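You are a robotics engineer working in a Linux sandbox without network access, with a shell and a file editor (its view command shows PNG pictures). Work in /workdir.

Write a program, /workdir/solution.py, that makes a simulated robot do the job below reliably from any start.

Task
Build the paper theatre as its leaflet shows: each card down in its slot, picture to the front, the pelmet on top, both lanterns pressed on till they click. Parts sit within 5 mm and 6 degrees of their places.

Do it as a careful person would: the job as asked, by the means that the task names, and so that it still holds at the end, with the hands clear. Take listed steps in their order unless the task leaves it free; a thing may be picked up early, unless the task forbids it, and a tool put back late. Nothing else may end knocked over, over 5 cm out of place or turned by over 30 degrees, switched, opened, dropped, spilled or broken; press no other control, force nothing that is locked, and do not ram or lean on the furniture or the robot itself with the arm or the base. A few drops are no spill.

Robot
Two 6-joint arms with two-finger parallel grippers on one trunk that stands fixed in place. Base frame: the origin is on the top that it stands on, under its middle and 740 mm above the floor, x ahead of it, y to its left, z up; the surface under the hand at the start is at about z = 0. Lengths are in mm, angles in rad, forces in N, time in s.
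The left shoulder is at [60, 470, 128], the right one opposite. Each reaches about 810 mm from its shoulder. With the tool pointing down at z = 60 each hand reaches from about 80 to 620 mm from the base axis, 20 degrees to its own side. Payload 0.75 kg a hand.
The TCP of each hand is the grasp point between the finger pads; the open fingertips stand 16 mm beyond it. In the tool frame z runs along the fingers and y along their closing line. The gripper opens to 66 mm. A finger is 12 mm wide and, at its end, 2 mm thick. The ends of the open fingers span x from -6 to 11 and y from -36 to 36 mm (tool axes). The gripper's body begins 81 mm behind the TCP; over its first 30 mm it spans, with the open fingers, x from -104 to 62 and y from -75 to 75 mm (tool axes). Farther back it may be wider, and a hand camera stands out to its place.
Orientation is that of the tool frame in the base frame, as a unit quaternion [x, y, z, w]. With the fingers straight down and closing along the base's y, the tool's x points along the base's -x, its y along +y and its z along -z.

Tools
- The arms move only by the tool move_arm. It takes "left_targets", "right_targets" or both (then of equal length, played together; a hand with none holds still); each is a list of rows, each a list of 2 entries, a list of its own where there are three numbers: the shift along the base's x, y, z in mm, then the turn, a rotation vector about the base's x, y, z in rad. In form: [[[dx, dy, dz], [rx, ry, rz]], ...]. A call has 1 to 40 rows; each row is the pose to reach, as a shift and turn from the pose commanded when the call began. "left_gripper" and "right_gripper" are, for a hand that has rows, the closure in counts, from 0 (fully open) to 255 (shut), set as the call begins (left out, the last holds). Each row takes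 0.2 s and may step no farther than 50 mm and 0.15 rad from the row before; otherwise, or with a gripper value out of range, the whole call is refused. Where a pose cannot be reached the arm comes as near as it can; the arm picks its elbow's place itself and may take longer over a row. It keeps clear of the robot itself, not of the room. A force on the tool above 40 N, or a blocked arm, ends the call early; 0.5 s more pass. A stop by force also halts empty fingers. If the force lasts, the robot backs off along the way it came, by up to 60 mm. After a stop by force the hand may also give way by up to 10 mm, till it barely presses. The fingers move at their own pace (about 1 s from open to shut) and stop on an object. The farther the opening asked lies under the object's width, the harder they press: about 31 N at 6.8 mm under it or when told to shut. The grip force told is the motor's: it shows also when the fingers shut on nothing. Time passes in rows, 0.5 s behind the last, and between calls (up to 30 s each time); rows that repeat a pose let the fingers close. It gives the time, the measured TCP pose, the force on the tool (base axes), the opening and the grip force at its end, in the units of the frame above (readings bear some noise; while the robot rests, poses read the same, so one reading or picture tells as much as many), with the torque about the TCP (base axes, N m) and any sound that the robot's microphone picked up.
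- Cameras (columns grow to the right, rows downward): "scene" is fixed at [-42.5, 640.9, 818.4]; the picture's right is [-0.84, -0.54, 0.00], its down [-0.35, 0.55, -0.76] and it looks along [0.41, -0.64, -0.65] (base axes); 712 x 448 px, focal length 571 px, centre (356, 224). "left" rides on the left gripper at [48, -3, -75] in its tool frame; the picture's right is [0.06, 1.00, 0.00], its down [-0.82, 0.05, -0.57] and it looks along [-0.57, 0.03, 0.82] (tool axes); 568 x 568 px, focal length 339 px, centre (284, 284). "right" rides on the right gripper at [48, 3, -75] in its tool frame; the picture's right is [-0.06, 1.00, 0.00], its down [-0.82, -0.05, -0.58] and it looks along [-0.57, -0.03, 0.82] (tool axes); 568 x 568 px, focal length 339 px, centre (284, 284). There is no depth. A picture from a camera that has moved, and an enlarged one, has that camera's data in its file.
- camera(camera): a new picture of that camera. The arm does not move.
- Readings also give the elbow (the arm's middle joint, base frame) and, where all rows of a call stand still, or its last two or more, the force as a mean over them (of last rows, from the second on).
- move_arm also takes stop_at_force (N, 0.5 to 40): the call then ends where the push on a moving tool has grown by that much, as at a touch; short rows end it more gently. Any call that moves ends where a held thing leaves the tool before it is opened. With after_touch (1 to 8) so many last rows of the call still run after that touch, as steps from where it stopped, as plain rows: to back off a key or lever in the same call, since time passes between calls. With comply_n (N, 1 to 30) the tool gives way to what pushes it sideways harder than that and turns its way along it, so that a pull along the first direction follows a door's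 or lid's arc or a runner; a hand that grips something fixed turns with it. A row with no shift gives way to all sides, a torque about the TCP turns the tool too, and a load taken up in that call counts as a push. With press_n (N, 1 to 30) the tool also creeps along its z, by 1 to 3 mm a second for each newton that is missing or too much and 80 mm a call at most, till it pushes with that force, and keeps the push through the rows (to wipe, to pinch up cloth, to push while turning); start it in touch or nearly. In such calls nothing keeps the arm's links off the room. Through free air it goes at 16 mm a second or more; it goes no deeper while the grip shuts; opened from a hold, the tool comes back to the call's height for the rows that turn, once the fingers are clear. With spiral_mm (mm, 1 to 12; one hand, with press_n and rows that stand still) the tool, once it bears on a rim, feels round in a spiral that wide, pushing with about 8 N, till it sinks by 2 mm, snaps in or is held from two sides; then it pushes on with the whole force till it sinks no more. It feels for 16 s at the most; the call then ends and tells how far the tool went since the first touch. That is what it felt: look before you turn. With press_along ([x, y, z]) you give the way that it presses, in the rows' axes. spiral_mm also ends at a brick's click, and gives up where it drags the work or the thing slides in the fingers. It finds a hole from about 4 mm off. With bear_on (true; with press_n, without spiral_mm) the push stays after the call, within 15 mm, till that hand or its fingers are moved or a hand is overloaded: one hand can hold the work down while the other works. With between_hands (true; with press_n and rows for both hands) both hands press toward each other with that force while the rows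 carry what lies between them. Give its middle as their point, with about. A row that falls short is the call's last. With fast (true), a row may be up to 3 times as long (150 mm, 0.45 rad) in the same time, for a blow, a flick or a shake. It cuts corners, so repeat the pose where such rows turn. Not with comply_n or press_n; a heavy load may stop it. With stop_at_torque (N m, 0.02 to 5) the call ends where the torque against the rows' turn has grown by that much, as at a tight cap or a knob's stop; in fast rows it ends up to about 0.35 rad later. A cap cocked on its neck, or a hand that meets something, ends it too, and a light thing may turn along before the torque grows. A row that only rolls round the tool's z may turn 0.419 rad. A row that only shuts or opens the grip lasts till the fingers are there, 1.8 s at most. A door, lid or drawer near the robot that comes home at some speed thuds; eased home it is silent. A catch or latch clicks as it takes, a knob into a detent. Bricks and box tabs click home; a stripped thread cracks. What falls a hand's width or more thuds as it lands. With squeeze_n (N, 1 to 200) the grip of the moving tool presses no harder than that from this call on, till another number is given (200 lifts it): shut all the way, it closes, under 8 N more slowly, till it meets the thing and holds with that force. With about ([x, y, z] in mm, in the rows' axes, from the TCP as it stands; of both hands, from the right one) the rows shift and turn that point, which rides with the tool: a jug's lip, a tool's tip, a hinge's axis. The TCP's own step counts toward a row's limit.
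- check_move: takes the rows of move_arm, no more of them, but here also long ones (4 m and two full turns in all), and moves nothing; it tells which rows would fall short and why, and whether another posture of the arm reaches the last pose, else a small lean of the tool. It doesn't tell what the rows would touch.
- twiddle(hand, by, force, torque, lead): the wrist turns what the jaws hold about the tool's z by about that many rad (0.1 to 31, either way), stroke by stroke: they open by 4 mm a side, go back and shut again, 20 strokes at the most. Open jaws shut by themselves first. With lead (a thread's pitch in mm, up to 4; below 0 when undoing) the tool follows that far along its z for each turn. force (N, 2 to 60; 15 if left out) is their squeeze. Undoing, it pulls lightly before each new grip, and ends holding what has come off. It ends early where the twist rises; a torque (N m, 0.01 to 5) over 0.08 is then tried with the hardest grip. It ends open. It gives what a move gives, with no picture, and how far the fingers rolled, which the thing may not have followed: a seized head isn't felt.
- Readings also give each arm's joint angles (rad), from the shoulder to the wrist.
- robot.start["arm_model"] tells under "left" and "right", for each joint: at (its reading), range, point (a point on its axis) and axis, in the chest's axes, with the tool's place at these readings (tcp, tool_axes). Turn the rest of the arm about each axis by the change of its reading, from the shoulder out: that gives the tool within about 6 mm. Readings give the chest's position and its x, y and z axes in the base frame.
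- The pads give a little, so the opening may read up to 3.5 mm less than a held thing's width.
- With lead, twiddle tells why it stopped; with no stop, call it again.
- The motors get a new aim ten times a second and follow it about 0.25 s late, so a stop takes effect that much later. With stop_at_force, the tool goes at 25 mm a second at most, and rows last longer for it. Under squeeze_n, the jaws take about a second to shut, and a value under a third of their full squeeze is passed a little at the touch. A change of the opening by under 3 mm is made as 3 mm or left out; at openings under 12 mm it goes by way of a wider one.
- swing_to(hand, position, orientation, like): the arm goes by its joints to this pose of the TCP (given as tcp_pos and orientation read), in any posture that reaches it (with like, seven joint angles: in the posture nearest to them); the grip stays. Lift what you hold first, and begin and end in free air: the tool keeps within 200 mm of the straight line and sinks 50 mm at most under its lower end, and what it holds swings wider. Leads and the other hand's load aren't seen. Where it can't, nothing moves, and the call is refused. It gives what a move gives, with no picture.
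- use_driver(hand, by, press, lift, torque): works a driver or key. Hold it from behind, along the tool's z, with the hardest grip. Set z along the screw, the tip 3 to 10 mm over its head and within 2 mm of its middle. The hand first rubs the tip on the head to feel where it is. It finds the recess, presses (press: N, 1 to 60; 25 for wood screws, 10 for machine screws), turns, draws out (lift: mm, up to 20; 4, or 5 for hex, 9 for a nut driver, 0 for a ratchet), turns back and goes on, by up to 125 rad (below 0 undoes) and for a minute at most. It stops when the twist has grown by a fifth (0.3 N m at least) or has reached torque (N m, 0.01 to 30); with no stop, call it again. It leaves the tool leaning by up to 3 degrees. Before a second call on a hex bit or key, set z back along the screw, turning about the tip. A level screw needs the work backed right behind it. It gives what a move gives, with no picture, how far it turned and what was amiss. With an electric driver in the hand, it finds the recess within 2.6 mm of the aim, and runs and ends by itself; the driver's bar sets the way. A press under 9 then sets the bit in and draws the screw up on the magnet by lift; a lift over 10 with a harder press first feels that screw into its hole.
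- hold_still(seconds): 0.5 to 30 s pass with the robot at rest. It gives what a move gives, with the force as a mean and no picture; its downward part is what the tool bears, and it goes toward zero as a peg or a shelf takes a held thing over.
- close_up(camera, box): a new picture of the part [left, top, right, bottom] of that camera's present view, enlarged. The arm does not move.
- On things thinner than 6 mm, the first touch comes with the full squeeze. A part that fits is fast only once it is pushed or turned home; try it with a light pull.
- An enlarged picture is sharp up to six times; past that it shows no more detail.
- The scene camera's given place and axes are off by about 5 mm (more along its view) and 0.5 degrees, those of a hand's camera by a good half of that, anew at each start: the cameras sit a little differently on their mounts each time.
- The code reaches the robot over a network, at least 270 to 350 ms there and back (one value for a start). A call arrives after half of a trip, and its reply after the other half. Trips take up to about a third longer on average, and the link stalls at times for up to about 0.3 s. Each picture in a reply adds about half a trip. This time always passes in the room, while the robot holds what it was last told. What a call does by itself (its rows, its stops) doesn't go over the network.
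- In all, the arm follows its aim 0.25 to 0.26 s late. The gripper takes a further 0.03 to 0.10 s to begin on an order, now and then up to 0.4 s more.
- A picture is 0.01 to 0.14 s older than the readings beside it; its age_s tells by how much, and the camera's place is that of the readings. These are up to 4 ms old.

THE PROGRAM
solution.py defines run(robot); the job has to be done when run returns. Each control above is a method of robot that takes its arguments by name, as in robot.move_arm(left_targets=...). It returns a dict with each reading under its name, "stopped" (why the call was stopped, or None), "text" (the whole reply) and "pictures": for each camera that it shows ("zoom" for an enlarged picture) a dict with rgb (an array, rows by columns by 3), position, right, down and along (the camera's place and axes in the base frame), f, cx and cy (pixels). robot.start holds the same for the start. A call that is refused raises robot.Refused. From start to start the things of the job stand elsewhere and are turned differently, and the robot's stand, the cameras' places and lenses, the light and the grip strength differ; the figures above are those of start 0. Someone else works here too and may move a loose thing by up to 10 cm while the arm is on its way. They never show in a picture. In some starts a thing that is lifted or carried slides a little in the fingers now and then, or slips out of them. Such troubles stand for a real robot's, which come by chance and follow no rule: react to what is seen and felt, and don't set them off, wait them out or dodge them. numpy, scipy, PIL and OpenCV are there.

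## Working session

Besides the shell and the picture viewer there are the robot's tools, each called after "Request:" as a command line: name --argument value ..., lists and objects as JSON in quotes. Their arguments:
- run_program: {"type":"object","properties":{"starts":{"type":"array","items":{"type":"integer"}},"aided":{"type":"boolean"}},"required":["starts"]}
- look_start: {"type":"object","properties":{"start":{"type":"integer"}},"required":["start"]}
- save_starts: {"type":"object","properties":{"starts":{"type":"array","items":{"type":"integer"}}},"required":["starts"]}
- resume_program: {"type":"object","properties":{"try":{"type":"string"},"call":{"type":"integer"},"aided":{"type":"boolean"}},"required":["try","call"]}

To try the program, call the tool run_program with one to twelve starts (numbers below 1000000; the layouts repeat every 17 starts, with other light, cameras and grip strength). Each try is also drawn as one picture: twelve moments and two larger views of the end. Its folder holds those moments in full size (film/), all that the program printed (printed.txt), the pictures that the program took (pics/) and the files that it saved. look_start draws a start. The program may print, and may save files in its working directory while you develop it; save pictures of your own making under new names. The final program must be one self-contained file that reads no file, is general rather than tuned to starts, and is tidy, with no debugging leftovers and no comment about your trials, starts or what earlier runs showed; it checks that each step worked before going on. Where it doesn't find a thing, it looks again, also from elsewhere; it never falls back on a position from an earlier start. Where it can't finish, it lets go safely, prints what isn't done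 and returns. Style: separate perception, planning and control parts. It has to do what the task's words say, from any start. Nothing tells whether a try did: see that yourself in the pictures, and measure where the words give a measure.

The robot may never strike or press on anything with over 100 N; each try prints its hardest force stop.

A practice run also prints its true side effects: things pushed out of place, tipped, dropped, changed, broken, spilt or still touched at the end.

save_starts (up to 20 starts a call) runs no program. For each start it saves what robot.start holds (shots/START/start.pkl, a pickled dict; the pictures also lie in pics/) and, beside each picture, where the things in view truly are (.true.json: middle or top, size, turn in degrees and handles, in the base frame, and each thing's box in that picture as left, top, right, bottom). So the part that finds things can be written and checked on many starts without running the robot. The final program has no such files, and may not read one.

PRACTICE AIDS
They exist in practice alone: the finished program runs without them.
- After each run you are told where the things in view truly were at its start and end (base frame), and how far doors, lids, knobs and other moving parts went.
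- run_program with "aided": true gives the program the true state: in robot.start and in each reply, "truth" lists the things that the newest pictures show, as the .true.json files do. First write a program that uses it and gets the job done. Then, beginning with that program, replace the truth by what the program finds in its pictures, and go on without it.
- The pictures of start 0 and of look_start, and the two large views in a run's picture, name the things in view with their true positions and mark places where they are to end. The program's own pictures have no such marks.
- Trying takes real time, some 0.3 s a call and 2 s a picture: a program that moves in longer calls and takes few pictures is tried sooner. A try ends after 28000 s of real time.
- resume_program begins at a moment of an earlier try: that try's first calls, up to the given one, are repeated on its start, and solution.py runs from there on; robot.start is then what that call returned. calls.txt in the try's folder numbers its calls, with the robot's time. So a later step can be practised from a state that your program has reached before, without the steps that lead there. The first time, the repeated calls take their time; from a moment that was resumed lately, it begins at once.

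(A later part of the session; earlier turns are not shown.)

View /workdir/runs/002_start1/pics/000_scene.png

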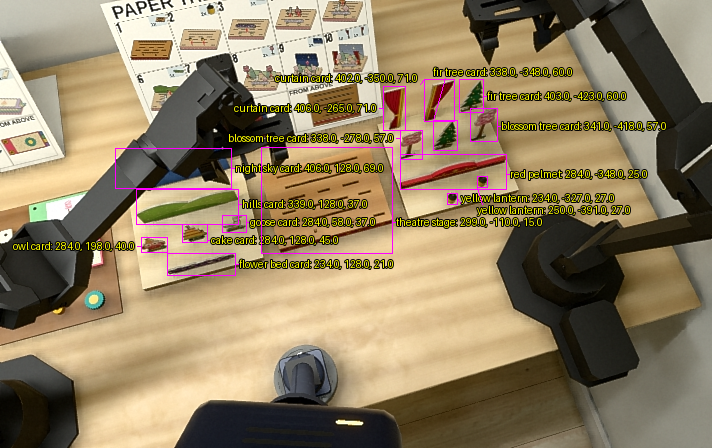

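```bash
cd /workdir && mkdir -p dev view && cat > dev/sheet.py <<'E'
import pickle, json, numpy as np, cv2
ims=[]
for s in range(17):
    d=pickle.load(open(f'shots/{s}/start.pkl','rb'))
    p=d['pictures']['scene']
    im=p['rgb'][:,:,::-1].copy()
    cv2.putText(im,str(s),(10,30),0,1,(0,0,255),2)
    ims.append(im)
    print(s,p['rgb'].shape,p['position'],p['along'],p['f'],d['left_tcp_pos'],d['right_tcp_pos'],d['chest position'], d['pictures']['left']['f'], d['pictures']['right']['f'], d['pictures']['left']['rgb'].shape)
ims.append(np.zeros_like(ims[0]))
for k in range(3):
    g=ims[k*6:k*6+6]
    cv2.imwrite(f'view/sheet{k}.png',np.vstack([np.hstack(g[i:i+2]) for i in (0,2,4)]))
for s in range(17):
    t=json.load(open(f'shots/{s}/pics/000_scene.true.json'))['things']
    print(s)
    for x in t: print('   ',x['name'],x['centre'],x['size'],x['yaw'],x['tilt'],x['foot_top_z'], {k:v for k,v in x.items() if k not in('name','centre','size','yaw','tilt','foot_top_z','box')})
E
python3 dev/sheet.py
```

```text
0 (448, 712, 3) [-42.5 640.9 818.4] [ 0.4124 -0.636  -0.6523] 571.0 [395.4, 470.0, 204.2] [288.1, -388.2, 308.6] [0.1, 0.1, 128.0] 339.4 339.4 (568, 568, 3)
1 (448, 712, 3) [-105.4  -45.4  961.6] [ 0.3414 -0.0957 -0.935 ] 565.9 [290.2, 1.3, 213.7] [299.9, -380.0, 341.4] [0.1, 0.0, 128.0] 339.4 339.4 (568, 568, 3)
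2 (448, 712, 3) [-214.5  437.6  700.7] [ 0.5332 -0.5435 -0.6483] 615.4 [348.6, 62.2, 214.5] [330.6, -257.0, 282.0] [-0.0, -0.1, 128.0] 339.4 339.4 (568, 568, 3)
3 (448, 712, 3) [-124.4 -532.4  827. ] [ 0.419   0.4754 -0.7736] 615.4 [290.2, -2.4, 214.1] [276.9, -394.5, 239.0] [-0.1, 0.1, 127.9] 339.4 339.4 (568, 568, 3)
4 (448, 712, 3) [-218.1  661.9  792. ] [ 0.5316 -0.6166 -0.5807] 615.4 [395.4, 469.8, 204.4] [292.1, -420.6, 320.9] [0.1, 0.1, 128.0] 339.4 339.4 (568, 568, 3)
5 (448, 712, 3) [-168.3  710.9 1006. ] [ 0.344  -0.6239 -0.7017] 615.4 [352.3, 38.8, 213.8] [319.3, -332.9, 331.9] [-0.1, 0.0, 127.8] 339.4 339.4 (568, 568, 3)
6 (448, 712, 3) [-259.9  619.7  716.5] [ 0.6276 -0.5846 -0.5141] 615.4 [396.3, 471.1, 270.1] [323.0, -471.8, 274.9] [-0.2, -0.1, 127.8] 339.4 339.4 (568, 568, 3)
7 (448, 712, 3) [-204.5  360.2  766.4] [ 0.5084 -0.4522 -0.7328] 615.4 [351.9, 41.2, 214.0] [284.7, -211.1, 306.6] [0.1, -0.1, 128.1] 339.4 339.4 (568, 568, 3)
8 (448, 712, 3) [   3.9 -114.5  990.1] [ 0.2691  0.0565 -0.9615] 615.4 [289.6, 11.9, 213.9] [288.3, -303.1, 285.4] [-0.0, 0.1, 128.2] 339.4 339.4 (568, 568, 3)
9 (448, 712, 3) [-274.5  574.3  824.5] [ 0.5852 -0.5264 -0.6168] 615.4 [395.6, 469.8, 205.0] [276.2, -421.5, 335.6] [-0.1, -0.1, 128.0] 339.4 339.4 (568, 568, 3)
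10 (448, 712, 3) [-251.5  373.5  936.3] [ 0.5472 -0.3132 -0.7762] 587.4 [396.3, 470.5, 251.6] [364.4, -297.2, 256.1] [0.1, 0.1, 127.8] 339.4 339.4 (568, 568, 3)
11 (448, 712, 3) [-163.4 -439.   940.8] [ 0.4816  0.4093 -0.7749] 560.2 [396.8, 469.6, 279.3] [345.4, -468.3, 283.8] [0.1, -0.0, 128.0] 339.4 339.4 (568, 568, 3)
12 (448, 712, 3) [-180.1 -381.1  939.8] [ 0.5014  0.3513 -0.7907] 575.1 [396.5, 470.1, 269.9] [385.4, -387.3, 274.3] [0.0, 0.0, 127.9] 339.4 339.4 (568, 568, 3)
13 (448, 712, 3) [-380.4  513.2  797.3] [ 0.5784 -0.5669 -0.5866] 615.4 [395.2, 470.0, 204.3] [327.8, -376.4, 336.4] [0.0, -0.3, 128.0] 339.4 339.4 (568, 568, 3)
14 (448, 712, 3) [-26.9 624.5 848.7] [ 0.4049 -0.6107 -0.6805] 615.4 [396.7, 470.6, 279.3] [332.6, -319.2, 281.0] [-0.0, -0.1, 127.9] 339.4 339.4 (568, 568, 3)
15 (448, 712, 3) [-89.4  -6.9 651. ] [ 0.5289 -0.0517 -0.8471] 359.8 [290.1, -7.5, 214.7] [379.4, -408.7, 262.4] [-0.1, -0.1, 128.0] 339.4 339.4 (568, 568, 3)
16 (448, 712, 3) [-689.6 1327.  1403.1] [ 0.4699 -0.6622 -0.5837] 615.4 [290.1, 9.3, 214.4] [429.1, -371.1, 239.8] [0.2, 0.0, 128.0] 339.4 339.4 (568, 568, 3)
0
    flower bed card [234.0, 128.0, 21.0] [114.0, 3.0, 33.0] -90.0 0 [4.0, 37.0] {}
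    goose card [284.0, 58.0, 37.0] [39.0, 3.0, 65.0] -90.0 0 [4.0, 70.0] {}
    owl card [284.0, 198.0, 40.0] [39.0, 3.0, 72.0] -90.0 0 [4.0, 76.0] {}
    cake card [284.0, 128.0, 45.0] [42.0, 3.0, 82.0] -90.0 0 [4.0, 86.0] {}
    hills card [339.0, 128.0, 37.0] [170.0, 3.0, 67.0] -90.0 0 [4.0, 71.0] {}
    night sky card [406.0, 128.0, 69.0] [168.0, 3.0, 130.0] -90.0 2 [4.0, 134.0] {}
    blossom tree card [338.0, -278.0, 57.0] [38.0, 3.0, 106.0] -90.0 2 [4.0, 110.0] {}
    blossom tree card [341.0, -418.0, 57.0] [38.0, 3.0, 106.0] -90.0 2 [4.0, 110.0] {}
    fir tree card [338.0, -348.0, 60.0] [45.0, 3.0, 112.0] -90.0 2 [4.0, 116.0] {}
    fir tree card [403.0, -423.0, 60.0] [45.0, 3.0, 112.0] -90.0 2 [4.0, 116.0] {}
    curtain card [402.0, -350.0, 71.0] [38.0, 3.0, 134.0] -90.0 2 [4.0, 138.0] {}
    curtain card [406.0, -265.0, 71.0] [38.0, 3.0, 134.0] -90.0 2 [4.0, 138.0] {}
    red pelmet [284.0, -348.0, 25.0] [200.0, 11.0, 42.0] -90.0 0 [4.0, 46.0] {}
    yellow lantern [250.0, -316.0, 27.0] [16.0, 16.0, 21.0] -82.0 0 [16.0, 37.0] {}
    yellow lantern [245.0, -402.0, 24.0] [16.0, 16.0, 21.0] 172.0 90 [16.0, 32.0] {}
    spacer strip [362.0, 450.0, 15.0] [20.0, 58.0, 4.0] -90.0 0 [13.0, 17.0] {}
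1
    flower bed card [234.0, 128.0, 21.0] [114.0, 3.0, 33.0] -90.0 0 [4.0, 37.0] {}
    goose card [284.0, 58.0, 37.0] [39.0, 3.0, 65.0] -90.0 0 [4.0, 70.0] {}
    owl card [284.0, 198.0, 40.0] [39.0, 3.0, 72.0] -90.0 0 [4.0, 76.0] {}
    cake card [284.0, 128.0, 45.0] [42.0, 3.0, 82.0] -90.0 0 [4.0, 86.0] {}
    hills card [339.0, 128.0, 37.0] [170.0, 3.0, 67.0] -90.0 0 [4.0, 71.0] {}
    night sky card [406.0, 128.0, 69.0] [168.0, 3.0, 130.0] -90.0 2 [4.0, 134.0] {}
    blossom tree card [338.0, -278.0, 57.0] [38.0, 3.0, 106.0] -90.0 2 [4.0, 110.0] {}
    blossom tree card [341.0, -418.0, 57.0] [38.0, 3.0, 106.0] -90.0 2 [4.0, 110.0] {}
    fir tree card [338.0, -348.0, 60.0] [45.0, 3.0, 112.0] -90.0 2 [4.0, 116.0] {}
    fir tree card [403.0, -423.0, 60.0] [45.0, 3.0, 112.0] -90.0 2 [4.0, 116.0] {}
    curtain card [402.0, -350.0, 71.0] [38.0, 3.0, 134.0] -90.0 2 [4.0, 138.0] {}
    curtain card [406.0, -265.0, 71.0] [38.0, 3.0, 134.0] -90.0 2 [4.0, 138.0] {}
    red pelmet [284.0, -348.0, 25.0] [200.0, 11.0, 42.0] -90.0 0 [4.0, 46.0] {}
    yellow lantern [234.0, -327.0, 27.0] [16.0, 16.0, 21.0] -102.0 0 [16.0, 37.0] {}
    yellow lantern [250.0, -391.0, 27.0] [16.0, 16.0, 21.0] -97.0 0 [16.0, 37.0] {}
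    theatre stage [299.0, -110.0, 15.0] [206.0, 150.0, 30.0] -90.0 0 [0.0, 30.0] {}
2
    flower bed card [234.0, 178.0, 21.0] [114.0, 3.0, 33.0] -90.0 0 [4.0, 37.0] {}
    goose card [284.0, 108.0, 37.0] [39.0, 3.0, 65.0] -90.0 0 [4.0, 70.0] {}
    owl card [284.0, 248.0, 40.0] [39.0, 3.0, 72.0] -90.0 0 [4.0, 76.0] {}
    cake card [284.0, 178.0, 45.0] [42.0, 3.0, 82.0] -90.0 0 [4.0, 86.0] {}
    hills card [339.0, 178.0, 37.0] [170.0, 3.0, 67.0] -90.0 0 [4.0, 71.0] {}
    night sky card [406.0, 178.0, 69.0] [168.0, 3.0, 130.0] -90.0 2 [4.0, 134.0] {}
    blossom tree card [338.0, -228.0, 57.0] [38.0, 3.0, 106.0] -90.0 2 [4.0, 110.0] {}
    blossom tree card [341.0, -368.0, 57.0] [38.0, 3.0, 106.0] -90.0 2 [4.0, 110.0] {}
    fir tree card [338.0, -298.0, 60.0] [45.0, 3.0, 112.0] -90.0 2 [4.0, 116.0] {}
    fir tree card [403.0, -373.0, 60.0] [45.0, 3.0, 112.0] -90.0 2 [4.0, 116.0] {}
    curtain card [402.0, -300.0, 71.0] [38.0, 3.0, 134.0] -90.0 2 [4.0, 138.0] {}
    curtain card [406.0, -215.0, 71.0] [38.0, 3.0, 134.0] -90.0 2 [4.0, 138.0] {}
    red pelmet [284.0, -298.0, 25.0] [200.0, 11.0, 42.0] -90.0 0 [4.0, 46.0] {}
    yellow lantern [223.0, -253.0, 24.0] [16.0, 16.0, 21.0] -69.0 90 [16.0, 32.0] {}
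    yellow lantern [234.0, -376.0, 27.0] [16.0, 16.0, 21.0] -82.0 0 [16.0, 37.0] {}
    theatre stage [299.0, -60.0, 15.0] [206.0, 150.0, 30.0] -90.0 0 [0.0, 30.0] {}
3
    flower bed card [184.0, 128.0, 21.0] [114.0, 3.0, 33.0] -90.0 0 [4.0, 37.0] {}
    goose card [234.0, 58.0, 37.0] [39.0, 3.0, 65.0] -90.0 0 [4.0, 70.0] {}
    owl card [234.0, 198.0, 40.0] [39.0, 3.0, 72.0] -90.0 0 [4.0, 76.0] {}
    cake card [234.0, 128.0, 45.0] [42.0, 3.0, 82.0] -90.0 0 [4.0, 86.0] {}
    hills card [289.0, 128.0, 37.0] [170.0, 3.0, 67.0] -90.0 0 [4.0, 71.0] {}
    night sky card [356.0, 128.0, 69.0] [168.0, 3.0, 130.0] -90.0 2 [4.0, 134.0] {}
    blossom tree card [288.0, -278.0, 57.0] [38.0, 3.0, 106.0] -90.0 2 [4.0, 110.0] {}
    blossom tree card [291.0, -418.0, 57.0] [38.0, 3.0, 106.0] -90.0 2 [4.0, 110.0] {}
    fir tree card [288.0, -348.0, 60.0] [45.0, 3.0, 112.0] -90.0 2 [4.0, 116.0] {}
    fir tree card [353.0, -423.0, 60.0] [45.0, 3.0, 112.0] -90.0 2 [4.0, 116.0] {}
    curtain card [352.0, -350.0, 71.0] [38.0, 3.0, 134.0] -90.0 2 [4.0, 138.0] {}
    curtain card [356.0, -265.0, 71.0] [38.0, 3.0, 134.0] -90.0 2 [4.0, 138.0] {}
    red pelmet [234.0, -348.0, 25.0] [200.0, 11.0, 42.0] -90.0 0 [4.0, 46.0] {}
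    yellow lantern [190.0, -290.0, 27.0] [16.0, 16.0, 21.0] -98.0 0 [16.0, 37.0] {}
    yellow lantern [193.0, -354.0, 27.0] [16.0, 16.0, 21.0] -86.0 0 [16.0, 37.0] {}
    theatre stage [249.0, -110.0, 15.0] [206.0, 150.0, 30.0] -90.0 0 [0.0, 30.0] {}
4
    flower bed card [184.0, 78.0, 21.0] [114.0, 3.0, 33.0] -90.0 0 [4.0, 37.0] {}
    goose card [234.0, 8.0, 37.0] [39.0, 3.0, 65.0] -90.0 0 [4.0, 70.0] {}
    owl card [234.0, 148.0, 40.0] [39.0, 3.0, 72.0] -90.0 0 [4.0, 76.0] {}
    cake card [234.0, 78.0, 45.0] [42.0, 3.0, 82.0] -90.0 0 [4.0, 86.0] {}
    hills card [289.0, 78.0, 37.0] [170.0, 3.0, 67.0] -90.0 0 [4.0, 71.0] {}
    night sky card [356.0, 78.0, 69.0] [168.0, 3.0, 130.0] -90.0 2 [4.0, 134.0] {}
    blossom tree card [288.0, -328.0, 57.0] [38.0, 3.0, 106.0] -90.0 2 [4.0, 110.0] {}
    blossom tree card [291.0, -468.0, 57.0] [38.0, 3.0, 106.0] -90.0 2 [4.0, 110.0] {}
    fir tree card [288.0, -398.0, 60.0] [45.0, 3.0, 112.0] -90.0 2 [4.0, 116.0] {}
    fir tree card [353.0, -473.0, 60.0] [45.0, 3.0, 112.0] -90.0 2 [4.0, 116.0] {}
    curtain card [352.0, -400.0, 71.0] [38.0, 3.0, 134.0] -90.0 2 [4.0, 138.0] {}
    curtain card [356.0, -315.0, 71.0] [38.0, 3.0, 134.0] -90.0 2 [4.0, 138.0] {}
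    red pelmet [234.0, -398.0, 25.0] [200.0, 11.0, 42.0] -90.0 0 [4.0, 46.0] {}
    yellow lantern [187.0, -350.0, 27.0] [16.0, 16.0, 21.0] -111.0 0 [16.0, 37.0] {}
    yellow lantern [188.0, -436.0, 24.0] [16.0, 16.0, 21.0] 177.0 90 [16.0, 32.0] {}
    album leaflet [563.0, 500.0, 133.0] [420.0, 193.0, 265.0] -90.0 0 [0.0, 265.0] {}
5
    flower bed card [184.0, 178.0, 21.0] [114.0, 3.0, 33.0] -90.0 0 [4.0, 37.0] {}
    goose card [234.0, 108.0, 37.0] [39.0, 3.0, 65.0] -90.0 0 [4.0, 70.0] {}
    cake card [234.0, 178.0, 45.0] [42.0, 3.0, 82.0] -90.0 0 [4.0, 86.0] {}
    hills card [289.0, 178.0, 37.0] [170.0, 3.0, 67.0] -90.0 0 [4.0, 71.0] {}
    night sky card [356.0, 178.0, 69.0] [168.0, 3.0, 130.0] -90.0 2 [4.0, 134.0] {}
    blossom tree card [288.0, -228.0, 57.0] [38.0, 3.0, 106.0] -90.0 2 [4.0, 110.0] {}
    blossom tree card [291.0, -368.0, 57.0] [38.0, 3.0, 106.0] -90.0 2 [4.0, 110.0] {}
    fir tree card [288.0, -298.0, 60.0] [45.0, 3.0, 112.0] -90.0 2 [4.0, 116.0] {}
    fir tree card [353.0, -373.0, 60.0] [45.0, 3.0, 112.0] -90.0 2 [4.0, 116.0] {}
    curtain card [352.0, -300.0, 71.0] [38.0, 3.0, 134.0] -90.0 2 [4.0, 138.0] {}
    curtain card [356.0, -215.0, 71.0] [38.0, 3.0, 134.0] -90.0 2 [4.0, 138.0] {}
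    red pelmet [234.0, -298.0, 25.0] [200.0, 11.0, 42.0] -90.0 0 [4.0, 46.0] {}
    yellow lantern [190.0, -292.0, 27.0] [16.0, 16.0, 21.0] -97.0 0 [16.0, 37.0] {}
    yellow lantern [194.0, -351.0, 27.0] [16.0, 16.0, 21.0] -102.0 0 [16.0, 37.0] {}
    theatre stage [249.0, -60.0, 15.0] [206.0, 150.0, 30.0] -90.0 0 [0.0, 30.0] {}
    theatre leaflet [533.0, -123.0, 133.0] [420.0, 193.0, 265.0] -98.0 0 [0.0, 265.0] {}
6
    flower bed card [234.0, 78.0, 21.0] [114.0, 3.0, 33.0] -90.0 0 [4.0, 37.0] {}
    goose card [284.0, 8.0, 37.0] [39.0, 3.0, 65.0] -90.0 0 [4.0, 70.0] {}
    owl card [284.0, 148.0, 40.0] [39.0, 3.0, 72.0] -90.0 0 [4.0, 76.0] {}
    cake card [284.0, 78.0, 45.0] [42.0, 3.0, 82.0] -90.0 0 [4.0, 86.0] {}
    hills card [339.0, 78.0, 37.0] [170.0, 3.0, 67.0] -90.0 0 [4.0, 71.0] {}
    night sky card [406.0, 78.0, 69.0] [168.0, 3.0, 130.0] -90.0 2 [4.0, 134.0] {}
    blossom tree card [338.0, -328.0, 57.0] [38.0, 3.0, 106.0] -90.0 2 [4.0, 110.0] {}
    blossom tree card [341.0, -468.0, 57.0] [38.0, 3.0, 106.0] -90.0 2 [4.0, 110.0] {}
    fir tree card [338.0, -398.0, 60.0] [45.0, 3.0, 112.0] -90.0 2 [4.0, 116.0] {}
    fir tree card [403.0, -473.0, 60.0] [45.0, 3.0, 112.0] -90.0 2 [4.0, 116.0] {}
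    curtain card [402.0, -400.0, 71.0] [38.0, 3.0, 134.0] -90.0 2 [4.0, 138.0] {}
    curtain card [406.0, -315.0, 71.0] [38.0, 3.0, 134.0] -90.0 2 [4.0, 138.0] {}
    red pelmet [284.0, -398.0, 25.0] [200.0, 11.0, 42.0] -90.0 0 [4.0, 46.0] {}
    yellow lantern [236.0, -361.0, 27.0] [16.0, 16.0, 21.0] -95.0 0 [16.0, 37.0] {}
    yellow lantern [241.0, -460.0, 27.0] [16.0, 16.0, 21.0] -109.0 0 [16.0, 37.0] {}
    spacer strip [362.0, 450.0, 15.0] [20.0, 58.0, 4.0] -90.0 0 [13.0, 17.0] {}
7
    flower bed card [234.0, 178.0, 21.0] [114.0, 3.0, 33.0] -90.0 0 [4.0, 37.0] {}
    goose card [284.0, 108.0, 37.0] [39.0, 3.0, 65.0] -90.0 0 [4.0, 70.0] {}
    owl card [284.0, 248.0, 40.0] [39.0, 3.0, 72.0] -90.0 0 [4.0, 76.0] {}
    cake card [284.0, 178.0, 45.0] [42.0, 3.0, 82.0] -90.0 0 [4.0, 86.0] {}
    hills card [339.0, 178.0, 37.0] [170.0, 3.0, 67.0] -90.0 0 [4.0, 71.0] {}
    night sky card [406.0, 178.0, 69.0] [168.0, 3.0, 130.0] -90.0 2 [4.0, 134.0] {}
    blossom tree card [338.0, -228.0, 57.0] [38.0, 3.0, 106.0] -90.0 2 [4.0, 110.0] {}
    blossom tree card [341.0, -368.0, 57.0] [38.0, 3.0, 106.0] -90.0 2 [4.0, 110.0] {}
    fir tree card [338.0, -298.0, 60.0] [45.0, 3.0, 112.0] -90.0 2 [4.0, 116.0] {}
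    fir tree card [403.0, -373.0, 60.0] [45.0, 3.0, 112.0] -90.0 2 [4.0, 116.0] {}
    curtain card [402.0, -300.0, 71.0] [38.0, 3.0, 134.0] -90.0 2 [4.0, 138.0] {}
    curtain card [406.0, -215.0, 71.0] [38.0, 3.0, 134.0] -90.0 2 [4.0, 138.0] {}
    red pelmet [284.0, -298.0, 25.0] [200.0, 11.0, 42.0] -90.0 0 [4.0, 46.0] {}
    yellow lantern [247.0, -284.0, 27.0] [16.0, 16.0, 21.0] -101.0 0 [16.0, 37.0] {}
    yellow lantern [232.0, -362.0, 27.0] [16.0, 16.0, 21.0] -85.0 0 [16.0, 37.0] {}
    theatre leaflet [556.0, 19.0, 133.0] [420.0, 193.0, 265.0] -89.0 0 [0.0, 265.0] {}
8
    flower bed card [234.0, 178.0, 21.0] [114.0, 3.0, 33.0] -90.0 0 [4.0, 37.0] {}
    goose card [284.0, 108.0, 37.0] [39.0, 3.0, 65.0] -90.0 0 [4.0, 70.0] {}
    owl card [284.0, 248.0, 40.0] [39.0, 3.0, 72.0] -90.0 0 [4.0, 76.0] {}
    cake card [284.0, 178.0, 45.0] [42.0, 3.0, 82.0] -90.0 0 [4.0, 86.0] {}
    hills card [339.0, 178.0, 37.0] [170.0, 3.0, 67.0] -90.0 0 [4.0, 71.0] {}
    night sky card [406.0, 178.0, 69.0] [168.0, 3.0, 130.0] -90.0 2 [4.0, 134.0] {}
    blossom tree card [337.0, -228.0, 57.0] [38.0, 3.0, 106.0] -90.0 2 [4.0, 110.0] {}
    blossom tree card [341.0, -368.0, 57.0] [38.0, 3.0, 106.0] -90.0 2 [4.0, 110.0] {}
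    fir tree card [337.0, -298.0, 60.0] [45.0, 3.0, 112.0] -90.0 2 [4.0, 116.0] {}
    fir tree card [402.0, -373.0, 60.0] [45.0, 3.0, 112.0] -90.0 2 [4.0, 116.0] {}
    curtain card [402.0, -301.0, 71.0] [38.0, 3.0, 134.0] -90.0 2 [4.0, 138.0] {}
    curtain card [406.0, -215.0, 71.0] [38.0, 3.0, 134.0] -90.0 2 [4.0, 138.0] {}
    red pelmet [284.0, -298.0, 25.0] [200.0, 11.0, 42.0] -90.0 0 [4.0, 46.0] {}
    yellow lantern [229.0, -245.0, 27.0] [16.0, 16.0, 21.0] -100.0 0 [16.0, 37.0] {}
    yellow lantern [229.0, -320.0, 27.0] [16.0, 16.0, 21.0] -92.0 0 [16.0, 37.0] {}
    theatre stage [299.0, -60.0, 15.0] [206.0, 150.0, 30.0] -90.0 0 [0.0, 30.0] {}
9
    flower bed card [184.0, 128.0, 21.0] [114.0, 3.0, 33.0] -90.0 0 [4.0, 37.0] {}
    goose card [234.0, 58.0, 37.0] [39.0, 3.0, 65.0] -90.0 0 [4.0, 70.0] {}
    owl card [234.0, 198.0, 40.0] [39.0, 3.0, 72.0] -90.0 0 [4.0, 76.0] {}
    cake card [234.0, 128.0, 45.0] [42.0, 3.0, 82.0] -90.0 0 [4.0, 86.0] {}
    hills card [289.0, 128.0, 37.0] [170.0, 3.0, 67.0] -90.0 0 [4.0, 71.0] {}
    night sky card [356.0, 128.0, 69.0] [168.0, 3.0, 130.0] -90.0 2 [4.0, 134.0] {}
    blossom tree card [288.0, -278.0, 57.0] [38.0, 3.0, 106.0] -90.0 2 [4.0, 110.0] {}
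    blossom tree card [291.0, -418.0, 57.0] [38.0, 3.0, 106.0] -90.0 2 [4.0, 110.0] {}
    fir tree card [288.0, -348.0, 60.0] [45.0, 3.0, 112.0] -90.0 2 [4.0, 116.0] {}
    fir tree card [353.0, -423.0, 60.0] [45.0, 3.0, 112.0] -90.0 2 [4.0, 116.0] {}
    curtain card [352.0, -350.0, 71.0] [38.0, 3.0, 134.0] -90.0 2 [4.0, 138.0] {}
    curtain card [356.0, -265.0, 71.0] [38.0, 3.0, 134.0] -90.0 2 [4.0, 138.0] {}
    red pelmet [234.0, -348.0, 25.0] [200.0, 11.0, 42.0] -90.0 0 [4.0, 46.0] {}
    yellow lantern [195.0, -324.0, 27.0] [16.0, 16.0, 21.0] -85.0 0 [16.0, 37.0] {}
    yellow lantern [181.0, -382.0, 24.0] [16.0, 16.0, 21.0] -97.0 90 [16.0, 32.0] {}
    spacer strip [312.0, 450.0, 15.0] [20.0, 58.0, 4.0] -90.0 0 [13.0, 17.0] {}
10
    flower bed card [184.0, 178.0, 21.0] [114.0, 3.0, 33.0] -90.0 0 [4.0, 37.0] {}
    goose card [234.0, 108.0, 37.0] [39.0, 3.0, 65.0] -90.0 0 [4.0, 70.0] {}
    owl card [234.0, 248.0, 40.0] [39.0, 3.0, 72.0] -90.0 0 [4.0, 76.0] {}
    cake card [234.0, 178.0, 45.0] [42.0, 3.0, 82.0] -90.0 0 [4.0, 86.0] {}
    hills card [289.0, 178.0, 37.0] [170.0, 3.0, 67.0] -90.0 0 [4.0, 71.0] {}
    night sky card [356.0, 178.0, 69.0] [168.0, 3.0, 130.0] -90.0 2 [4.0, 134.0] {}
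    blossom tree card [287.0, -228.0, 57.0] [38.0, 3.0, 106.0] -90.0 2 [4.0, 110.0] {}
    blossom tree card [291.0, -368.0, 57.0] [38.0, 3.0, 106.0] -90.0 2 [4.0, 110.0] {}
    fir tree card [287.0, -298.0, 60.0] [45.0, 3.0, 112.0] -90.0 2 [4.0, 116.0] {}
    fir tree card [352.0, -373.0, 60.0] [45.0, 3.0, 112.0] -90.0 2 [4.0, 116.0] {}
    curtain card [352.0, -301.0, 71.0] [38.0, 3.0, 134.0] -90.0 2 [4.0, 138.0] {}
    curtain card [356.0, -215.0, 71.0] [38.0, 3.0, 134.0] -90.0 2 [4.0, 138.0] {}
    red pelmet [234.0, -298.0, 25.0] [200.0, 11.0, 42.0] -90.0 0 [4.0, 46.0] {}
    yellow lantern [189.0, -226.0, 27.0] [16.0, 16.0, 21.0] -105.0 0 [16.0, 37.0] {}
    yellow lantern [183.0, -326.0, 24.0] [16.0, 16.0, 21.0] 149.0 90 [16.0, 32.0] {}
    green album page [350.0, 395.0, 16.0] [126.0, 58.0, 6.0] -90.0 0 [13.0, 19.0] {}
11
    flower bed card [234.0, 128.0, 21.0] [114.0, 3.0, 33.0] -90.0 0 [4.0, 37.0] {}
    goose card [284.0, 58.0, 37.0] [39.0, 3.0, 65.0] -90.0 0 [4.0, 70.0] {}
    owl card [284.0, 198.0, 40.0] [39.0, 3.0, 72.0] -90.0 0 [4.0, 76.0] {}
    cake card [284.0, 128.0, 45.0] [42.0, 3.0, 82.0] -90.0 0 [4.0, 86.0] {}
    hills card [339.0, 128.0, 37.0] [170.0, 3.0, 67.0] -90.0 0 [4.0, 71.0] {}
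    night sky card [406.0, 128.0, 69.0] [168.0, 3.0, 130.0] -90.0 2 [4.0, 134.0] {}
    blossom tree card [337.0, -278.0, 57.0] [38.0, 3.0, 106.0] -90.0 2 [4.0, 110.0] {}
    blossom tree card [341.0, -418.0, 57.0] [38.0, 3.0, 106.0] -90.0 2 [4.0, 110.0] {}
    fir tree card [337.0, -348.0, 60.0] [45.0, 3.0, 112.0] -90.0 2 [4.0, 116.0] {}
    fir tree card [402.0, -423.0, 60.0] [45.0, 3.0, 112.0] -90.0 2 [4.0, 116.0] {}
    curtain card [402.0, -351.0, 71.0] [38.0, 3.0, 134.0] -90.0 2 [4.0, 138.0] {}
    curtain card [406.0, -265.0, 71.0] [38.0, 3.0, 134.0] -90.0 2 [4.0, 138.0] {}
    red pelmet [284.0, -348.0, 25.0] [200.0, 11.0, 42.0] -90.0 0 [4.0, 46.0] {}
    yellow lantern [248.0, -300.0, 24.0] [16.0, 16.0, 21.0] -86.0 90 [16.0, 32.0] {}
    yellow lantern [249.0, -356.0, 27.0] [16.0, 16.0, 21.0] -88.0 0 [16.0, 37.0] {}
    spacer strip [362.0, 450.0, 15.0] [20.0, 58.0, 4.0] -90.0 0 [13.0, 17.0] {}
12
    flower bed card [234.0, 128.0, 21.0] [114.0, 3.0, 33.0] -90.0 0 [4.0, 37.0] {}
    goose card [284.0, 58.0, 37.0] [39.0, 3.0, 65.0] -90.0 0 [4.0, 70.0] {}
    owl card [284.0, 198.0, 40.0] [39.0, 3.0, 72.0] -90.0 0 [4.0, 76.0] {}
    cake card [284.0, 128.0, 45.0] [42.0, 3.0, 82.0] -90.0 0 [4.0, 86.0] {}
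    hills card [339.0, 128.0, 37.0] [170.0, 3.0, 67.0] -90.0 0 [4.0, 71.0] {}
    night sky card [406.0, 128.0, 69.0] [168.0, 3.0, 130.0] -90.0 2 [4.0, 134.0] {}
    blossom tree card [337.0, -278.0, 57.0] [38.0, 3.0, 106.0] -90.0 2 [4.0, 110.0] {}
    blossom tree card [341.0, -418.0, 57.0] [38.0, 3.0, 106.0] -90.0 2 [4.0, 110.0] {}
    fir tree card [337.0, -348.0, 60.0] [45.0, 3.0, 112.0] -90.0 2 [4.0, 116.0] {}
    fir tree card [402.0, -423.0, 60.0] [45.0, 3.0, 112.0] -90.0 2 [4.0, 116.0] {}
    curtain card [402.0, -351.0, 71.0] [38.0, 3.0, 134.0] -90.0 2 [4.0, 138.0] {}
    curtain card [406.0, -265.0, 71.0] [38.0, 3.0, 134.0] -90.0 2 [4.0, 138.0] {}
    red pelmet [284.0, -348.0, 25.0] [200.0, 11.0, 42.0] -90.0 0 [4.0, 46.0] {}
    yellow lantern [244.0, -270.0, 27.0] [16.0, 16.0, 21.0] -101.0 0 [16.0, 37.0] {}
    yellow lantern [244.0, -376.0, 27.0] [16.0, 16.0, 21.0] -86.0 0 [16.0, 37.0] {}
    spacer strip [362.0, 450.0, 15.0] [20.0, 58.0, 4.0] -90.0 0 [13.0, 17.0] {}
13
    flower bed card [184.0, 128.0, 21.0] [114.0, 3.0, 33.0] -90.0 0 [4.0, 37.0] {}
    goose card [234.0, 58.0, 37.0] [39.0, 3.0, 65.0] -90.0 0 [4.0, 70.0] {}
    owl card [234.0, 198.0, 40.0] [39.0, 3.0, 72.0] -90.0 0 [4.0, 76.0] {}
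    cake card [234.0, 128.0, 45.0] [42.0, 3.0, 82.0] -90.0 0 [4.0, 86.0] {}
    hills card [289.0, 128.0, 37.0] [170.0, 3.0, 67.0] -90.0 0 [4.0, 71.0] {}
    night sky card [356.0, 128.0, 69.0] [168.0, 3.0, 130.0] -90.0 2 [4.0, 134.0] {}
    blossom tree card [288.0, -278.0, 57.0] [38.0, 3.0, 106.0] -90.0 2 [4.0, 110.0] {}
    blossom tree card [291.0, -418.0, 57.0] [38.0, 3.0, 106.0] -90.0 2 [4.0, 110.0] {}
    fir tree card [288.0, -348.0, 60.0] [45.0, 3.0, 112.0] -90.0 2 [4.0, 116.0] {}
    fir tree card [353.0, -423.0, 60.0] [45.0, 3.0, 112.0] -90.0 2 [4.0, 116.0] {}
    curtain card [352.0, -350.0, 71.0] [38.0, 3.0, 134.0] -90.0 2 [4.0, 138.0] {}
    curtain card [356.0, -265.0, 71.0] [38.0, 3.0, 134.0] -90.0 2 [4.0, 138.0] {}
    red pelmet [234.0, -348.0, 25.0] [200.0, 11.0, 42.0] -90.0 0 [4.0, 46.0] {}
    yellow lantern [179.0, -270.0, 27.0] [16.0, 16.0, 21.0] -95.0 0 [16.0, 37.0] {}
    yellow lantern [188.0, -366.0, 27.0] [16.0, 16.0, 21.0] -96.0 0 [16.0, 37.0] {}
    spacer strip [312.0, 450.0, 15.0] [20.0, 58.0, 4.0] -90.0 0 [13.0, 17.0] {}
14
    flower bed card [234.0, 128.0, 21.0] [114.0, 3.0, 33.0] -90.0 0 [4.0, 37.0] {}
    goose card [284.0, 58.0, 37.0] [39.0, 3.0, 65.0] -90.0 0 [4.0, 70.0] {}
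    owl card [284.0, 198.0, 40.0] [39.0, 3.0, 72.0] -90.0 0 [4.0, 76.0] {}
    cake card [284.0, 128.0, 45.0] [42.0, 3.0, 82.0] -90.0 0 [4.0, 86.0] {}
    hills card [339.0, 128.0, 37.0] [170.0, 3.0, 67.0] -90.0 0 [4.0, 71.0] {}
    night sky card [406.0, 128.0, 69.0] [168.0, 3.0, 130.0] -90.0 2 [4.0, 134.0] {}
    blossom tree card [337.0, -278.0, 57.0] [38.0, 3.0, 106.0] -90.0 2 [4.0, 110.0] {}
    blossom tree card [341.0, -418.0, 57.0] [38.0, 3.0, 106.0] -90.0 2 [4.0, 110.0] {}
    fir tree card [337.0, -348.0, 60.0] [45.0, 3.0, 112.0] -90.0 2 [4.0, 116.0] {}
    fir tree card [402.0, -423.0, 60.0] [45.0, 3.0, 112.0] -90.0 2 [4.0, 116.0] {}
    curtain card [402.0, -351.0, 71.0] [38.0, 3.0, 134.0] -90.0 2 [4.0, 138.0] {}
    curtain card [406.0, -265.0, 71.0] [38.0, 3.0, 134.0] -90.0 2 [4.0, 138.0] {}
    red pelmet [284.0, -348.0, 25.0] [200.0, 11.0, 42.0] -90.0 0 [4.0, 46.0] {}
    yellow lantern [236.0, -318.0, 24.0] [16.0, 16.0, 21.0] 106.0 90 [16.0, 32.0] {}
    yellow lantern [243.0, -383.0, 27.0] [16.0, 16.0, 21.0] -85.0 0 [16.0, 37.0] {}
    spacer strip [362.0, 450.0, 15.0] [20.0, 58.0, 4.0] -90.0 0 [13.0, 17.0] {}
15
    flower bed card [234.0, 128.0, 21.0] [114.0, 3.0, 33.0] -90.0 0 [4.0, 37.0] {}
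    goose card [284.0, 58.0, 37.0] [39.0, 3.0, 65.0] -90.0 0 [4.0, 70.0] {}
    owl card [284.0, 198.0, 40.0] [39.0, 3.0, 72.0] -90.0 0 [4.0, 76.0] {}
    cake card [284.0, 128.0, 45.0] [42.0, 3.0, 82.0] -90.0 0 [4.0, 86.0] {}
    hills card [339.0, 128.0, 37.0] [170.0, 3.0, 67.0] -90.0 0 [4.0, 71.0] {}
    night sky card [406.0, 128.0, 69.0] [168.0, 3.0, 130.0] -90.0 2 [4.0, 134.0] {}
    blossom tree card [337.0, -278.0, 57.0] [38.0, 3.0, 106.0] -90.0 2 [4.0, 110.0] {}
    blossom tree card [341.0, -418.0, 57.0] [38.0, 3.0, 106.0] -90.0 2 [4.0, 110.0] {}
    fir tree card [337.0, -348.0, 60.0] [45.0, 3.0, 112.0] -90.0 2 [4.0, 116.0] {}
    fir tree card [402.0, -423.0, 60.0] [45.0, 3.0, 112.0] -90.0 2 [4.0, 116.0] {}
    curtain card [402.0, -351.0, 71.0] [38.0, 3.0, 134.0] -90.0 2 [4.0, 138.0] {}
    curtain card [406.0, -265.0, 71.0] [38.0, 3.0, 134.0] -90.0 2 [4.0, 138.0] {}
    red pelmet [284.0, -348.0, 25.0] [200.0, 11.0, 42.0] -90.0 0 [4.0, 46.0] {}
    yellow lantern [231.0, -317.0, 24.0] [16.0, 16.0, 21.0] -64.0 90 [16.0, 32.0] {}
    yellow lantern [243.0, -381.0, 27.0] [16.0, 16.0, 21.0] -114.0 0 [16.0, 37.0] {}
    theatre stage [299.0, -110.0, 15.0] [206.0, 150.0, 30.0] -90.0 0 [0.0, 30.0] {}
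16
    flower bed card [234.0, 178.0, 21.0] [114.0, 3.0, 33.0] -90.0 0 [4.0, 37.0] {}
    goose card [284.0, 108.0, 37.0] [39.0, 3.0, 65.0] -90.0 0 [4.0, 70.0] {}
    owl card [284.0, 248.0, 40.0] [39.0, 3.0, 72.0] -90.0 0 [4.0, 76.0] {}
    cake card [284.0, 178.0, 45.0] [42.0, 3.0, 82.0] -90.0 0 [4.0, 86.0] {}
    hills card [339.0, 178.0, 37.0] [170.0, 3.0, 67.0] -90.0 0 [4.0, 71.0] {}
    night sky card [406.0, 178.0, 69.0] [168.0, 3.0, 130.0] -90.0 2 [4.0, 134.0] {}
    blossom tree card [338.0, -228.0, 57.0] [38.0, 3.0, 106.0] -90.0 2 [4.0, 110.0] {}
    blossom tree card [341.0, -368.0, 57.0] [38.0, 3.0, 106.0] -90.0 2 [4.0, 110.0] {}
    fir tree card [338.0, -298.0, 60.0] [45.0, 3.0, 112.0] -90.0 2 [4.0, 116.0] {}
    fir tree card [403.0, -373.0, 60.0] [45.0, 3.0, 112.0] -90.0 2 [4.0, 116.0] {}
    curtain card [402.0, -300.0, 71.0] [38.0, 3.0, 134.0] -90.0 2 [4.0, 138.0] {}
    curtain card [406.0, -215.0, 71.0] [38.0, 3.0, 134.0] -90.0 2 [4.0, 138.0] {}
    red pelmet [284.0, -298.0, 25.0] [200.0, 11.0, 42.0] -90.0 0 [4.0, 46.0] {}
    theatre stage [299.0, -60.0, 15.0] [206.0, 150.0, 30.0] -90.0 0 [0.0, 30.0] {}
    theatre leaflet [600.0, 8.0, 133.0] [420.0, 193.0, 265.0] -86.0 0 [0.0, 265.0] {}
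    paper rosette [224.0, 365.0, 11.0] [32.0, 32.0, 10.0] -90.0 0 [6.0, 17.0] {}
```

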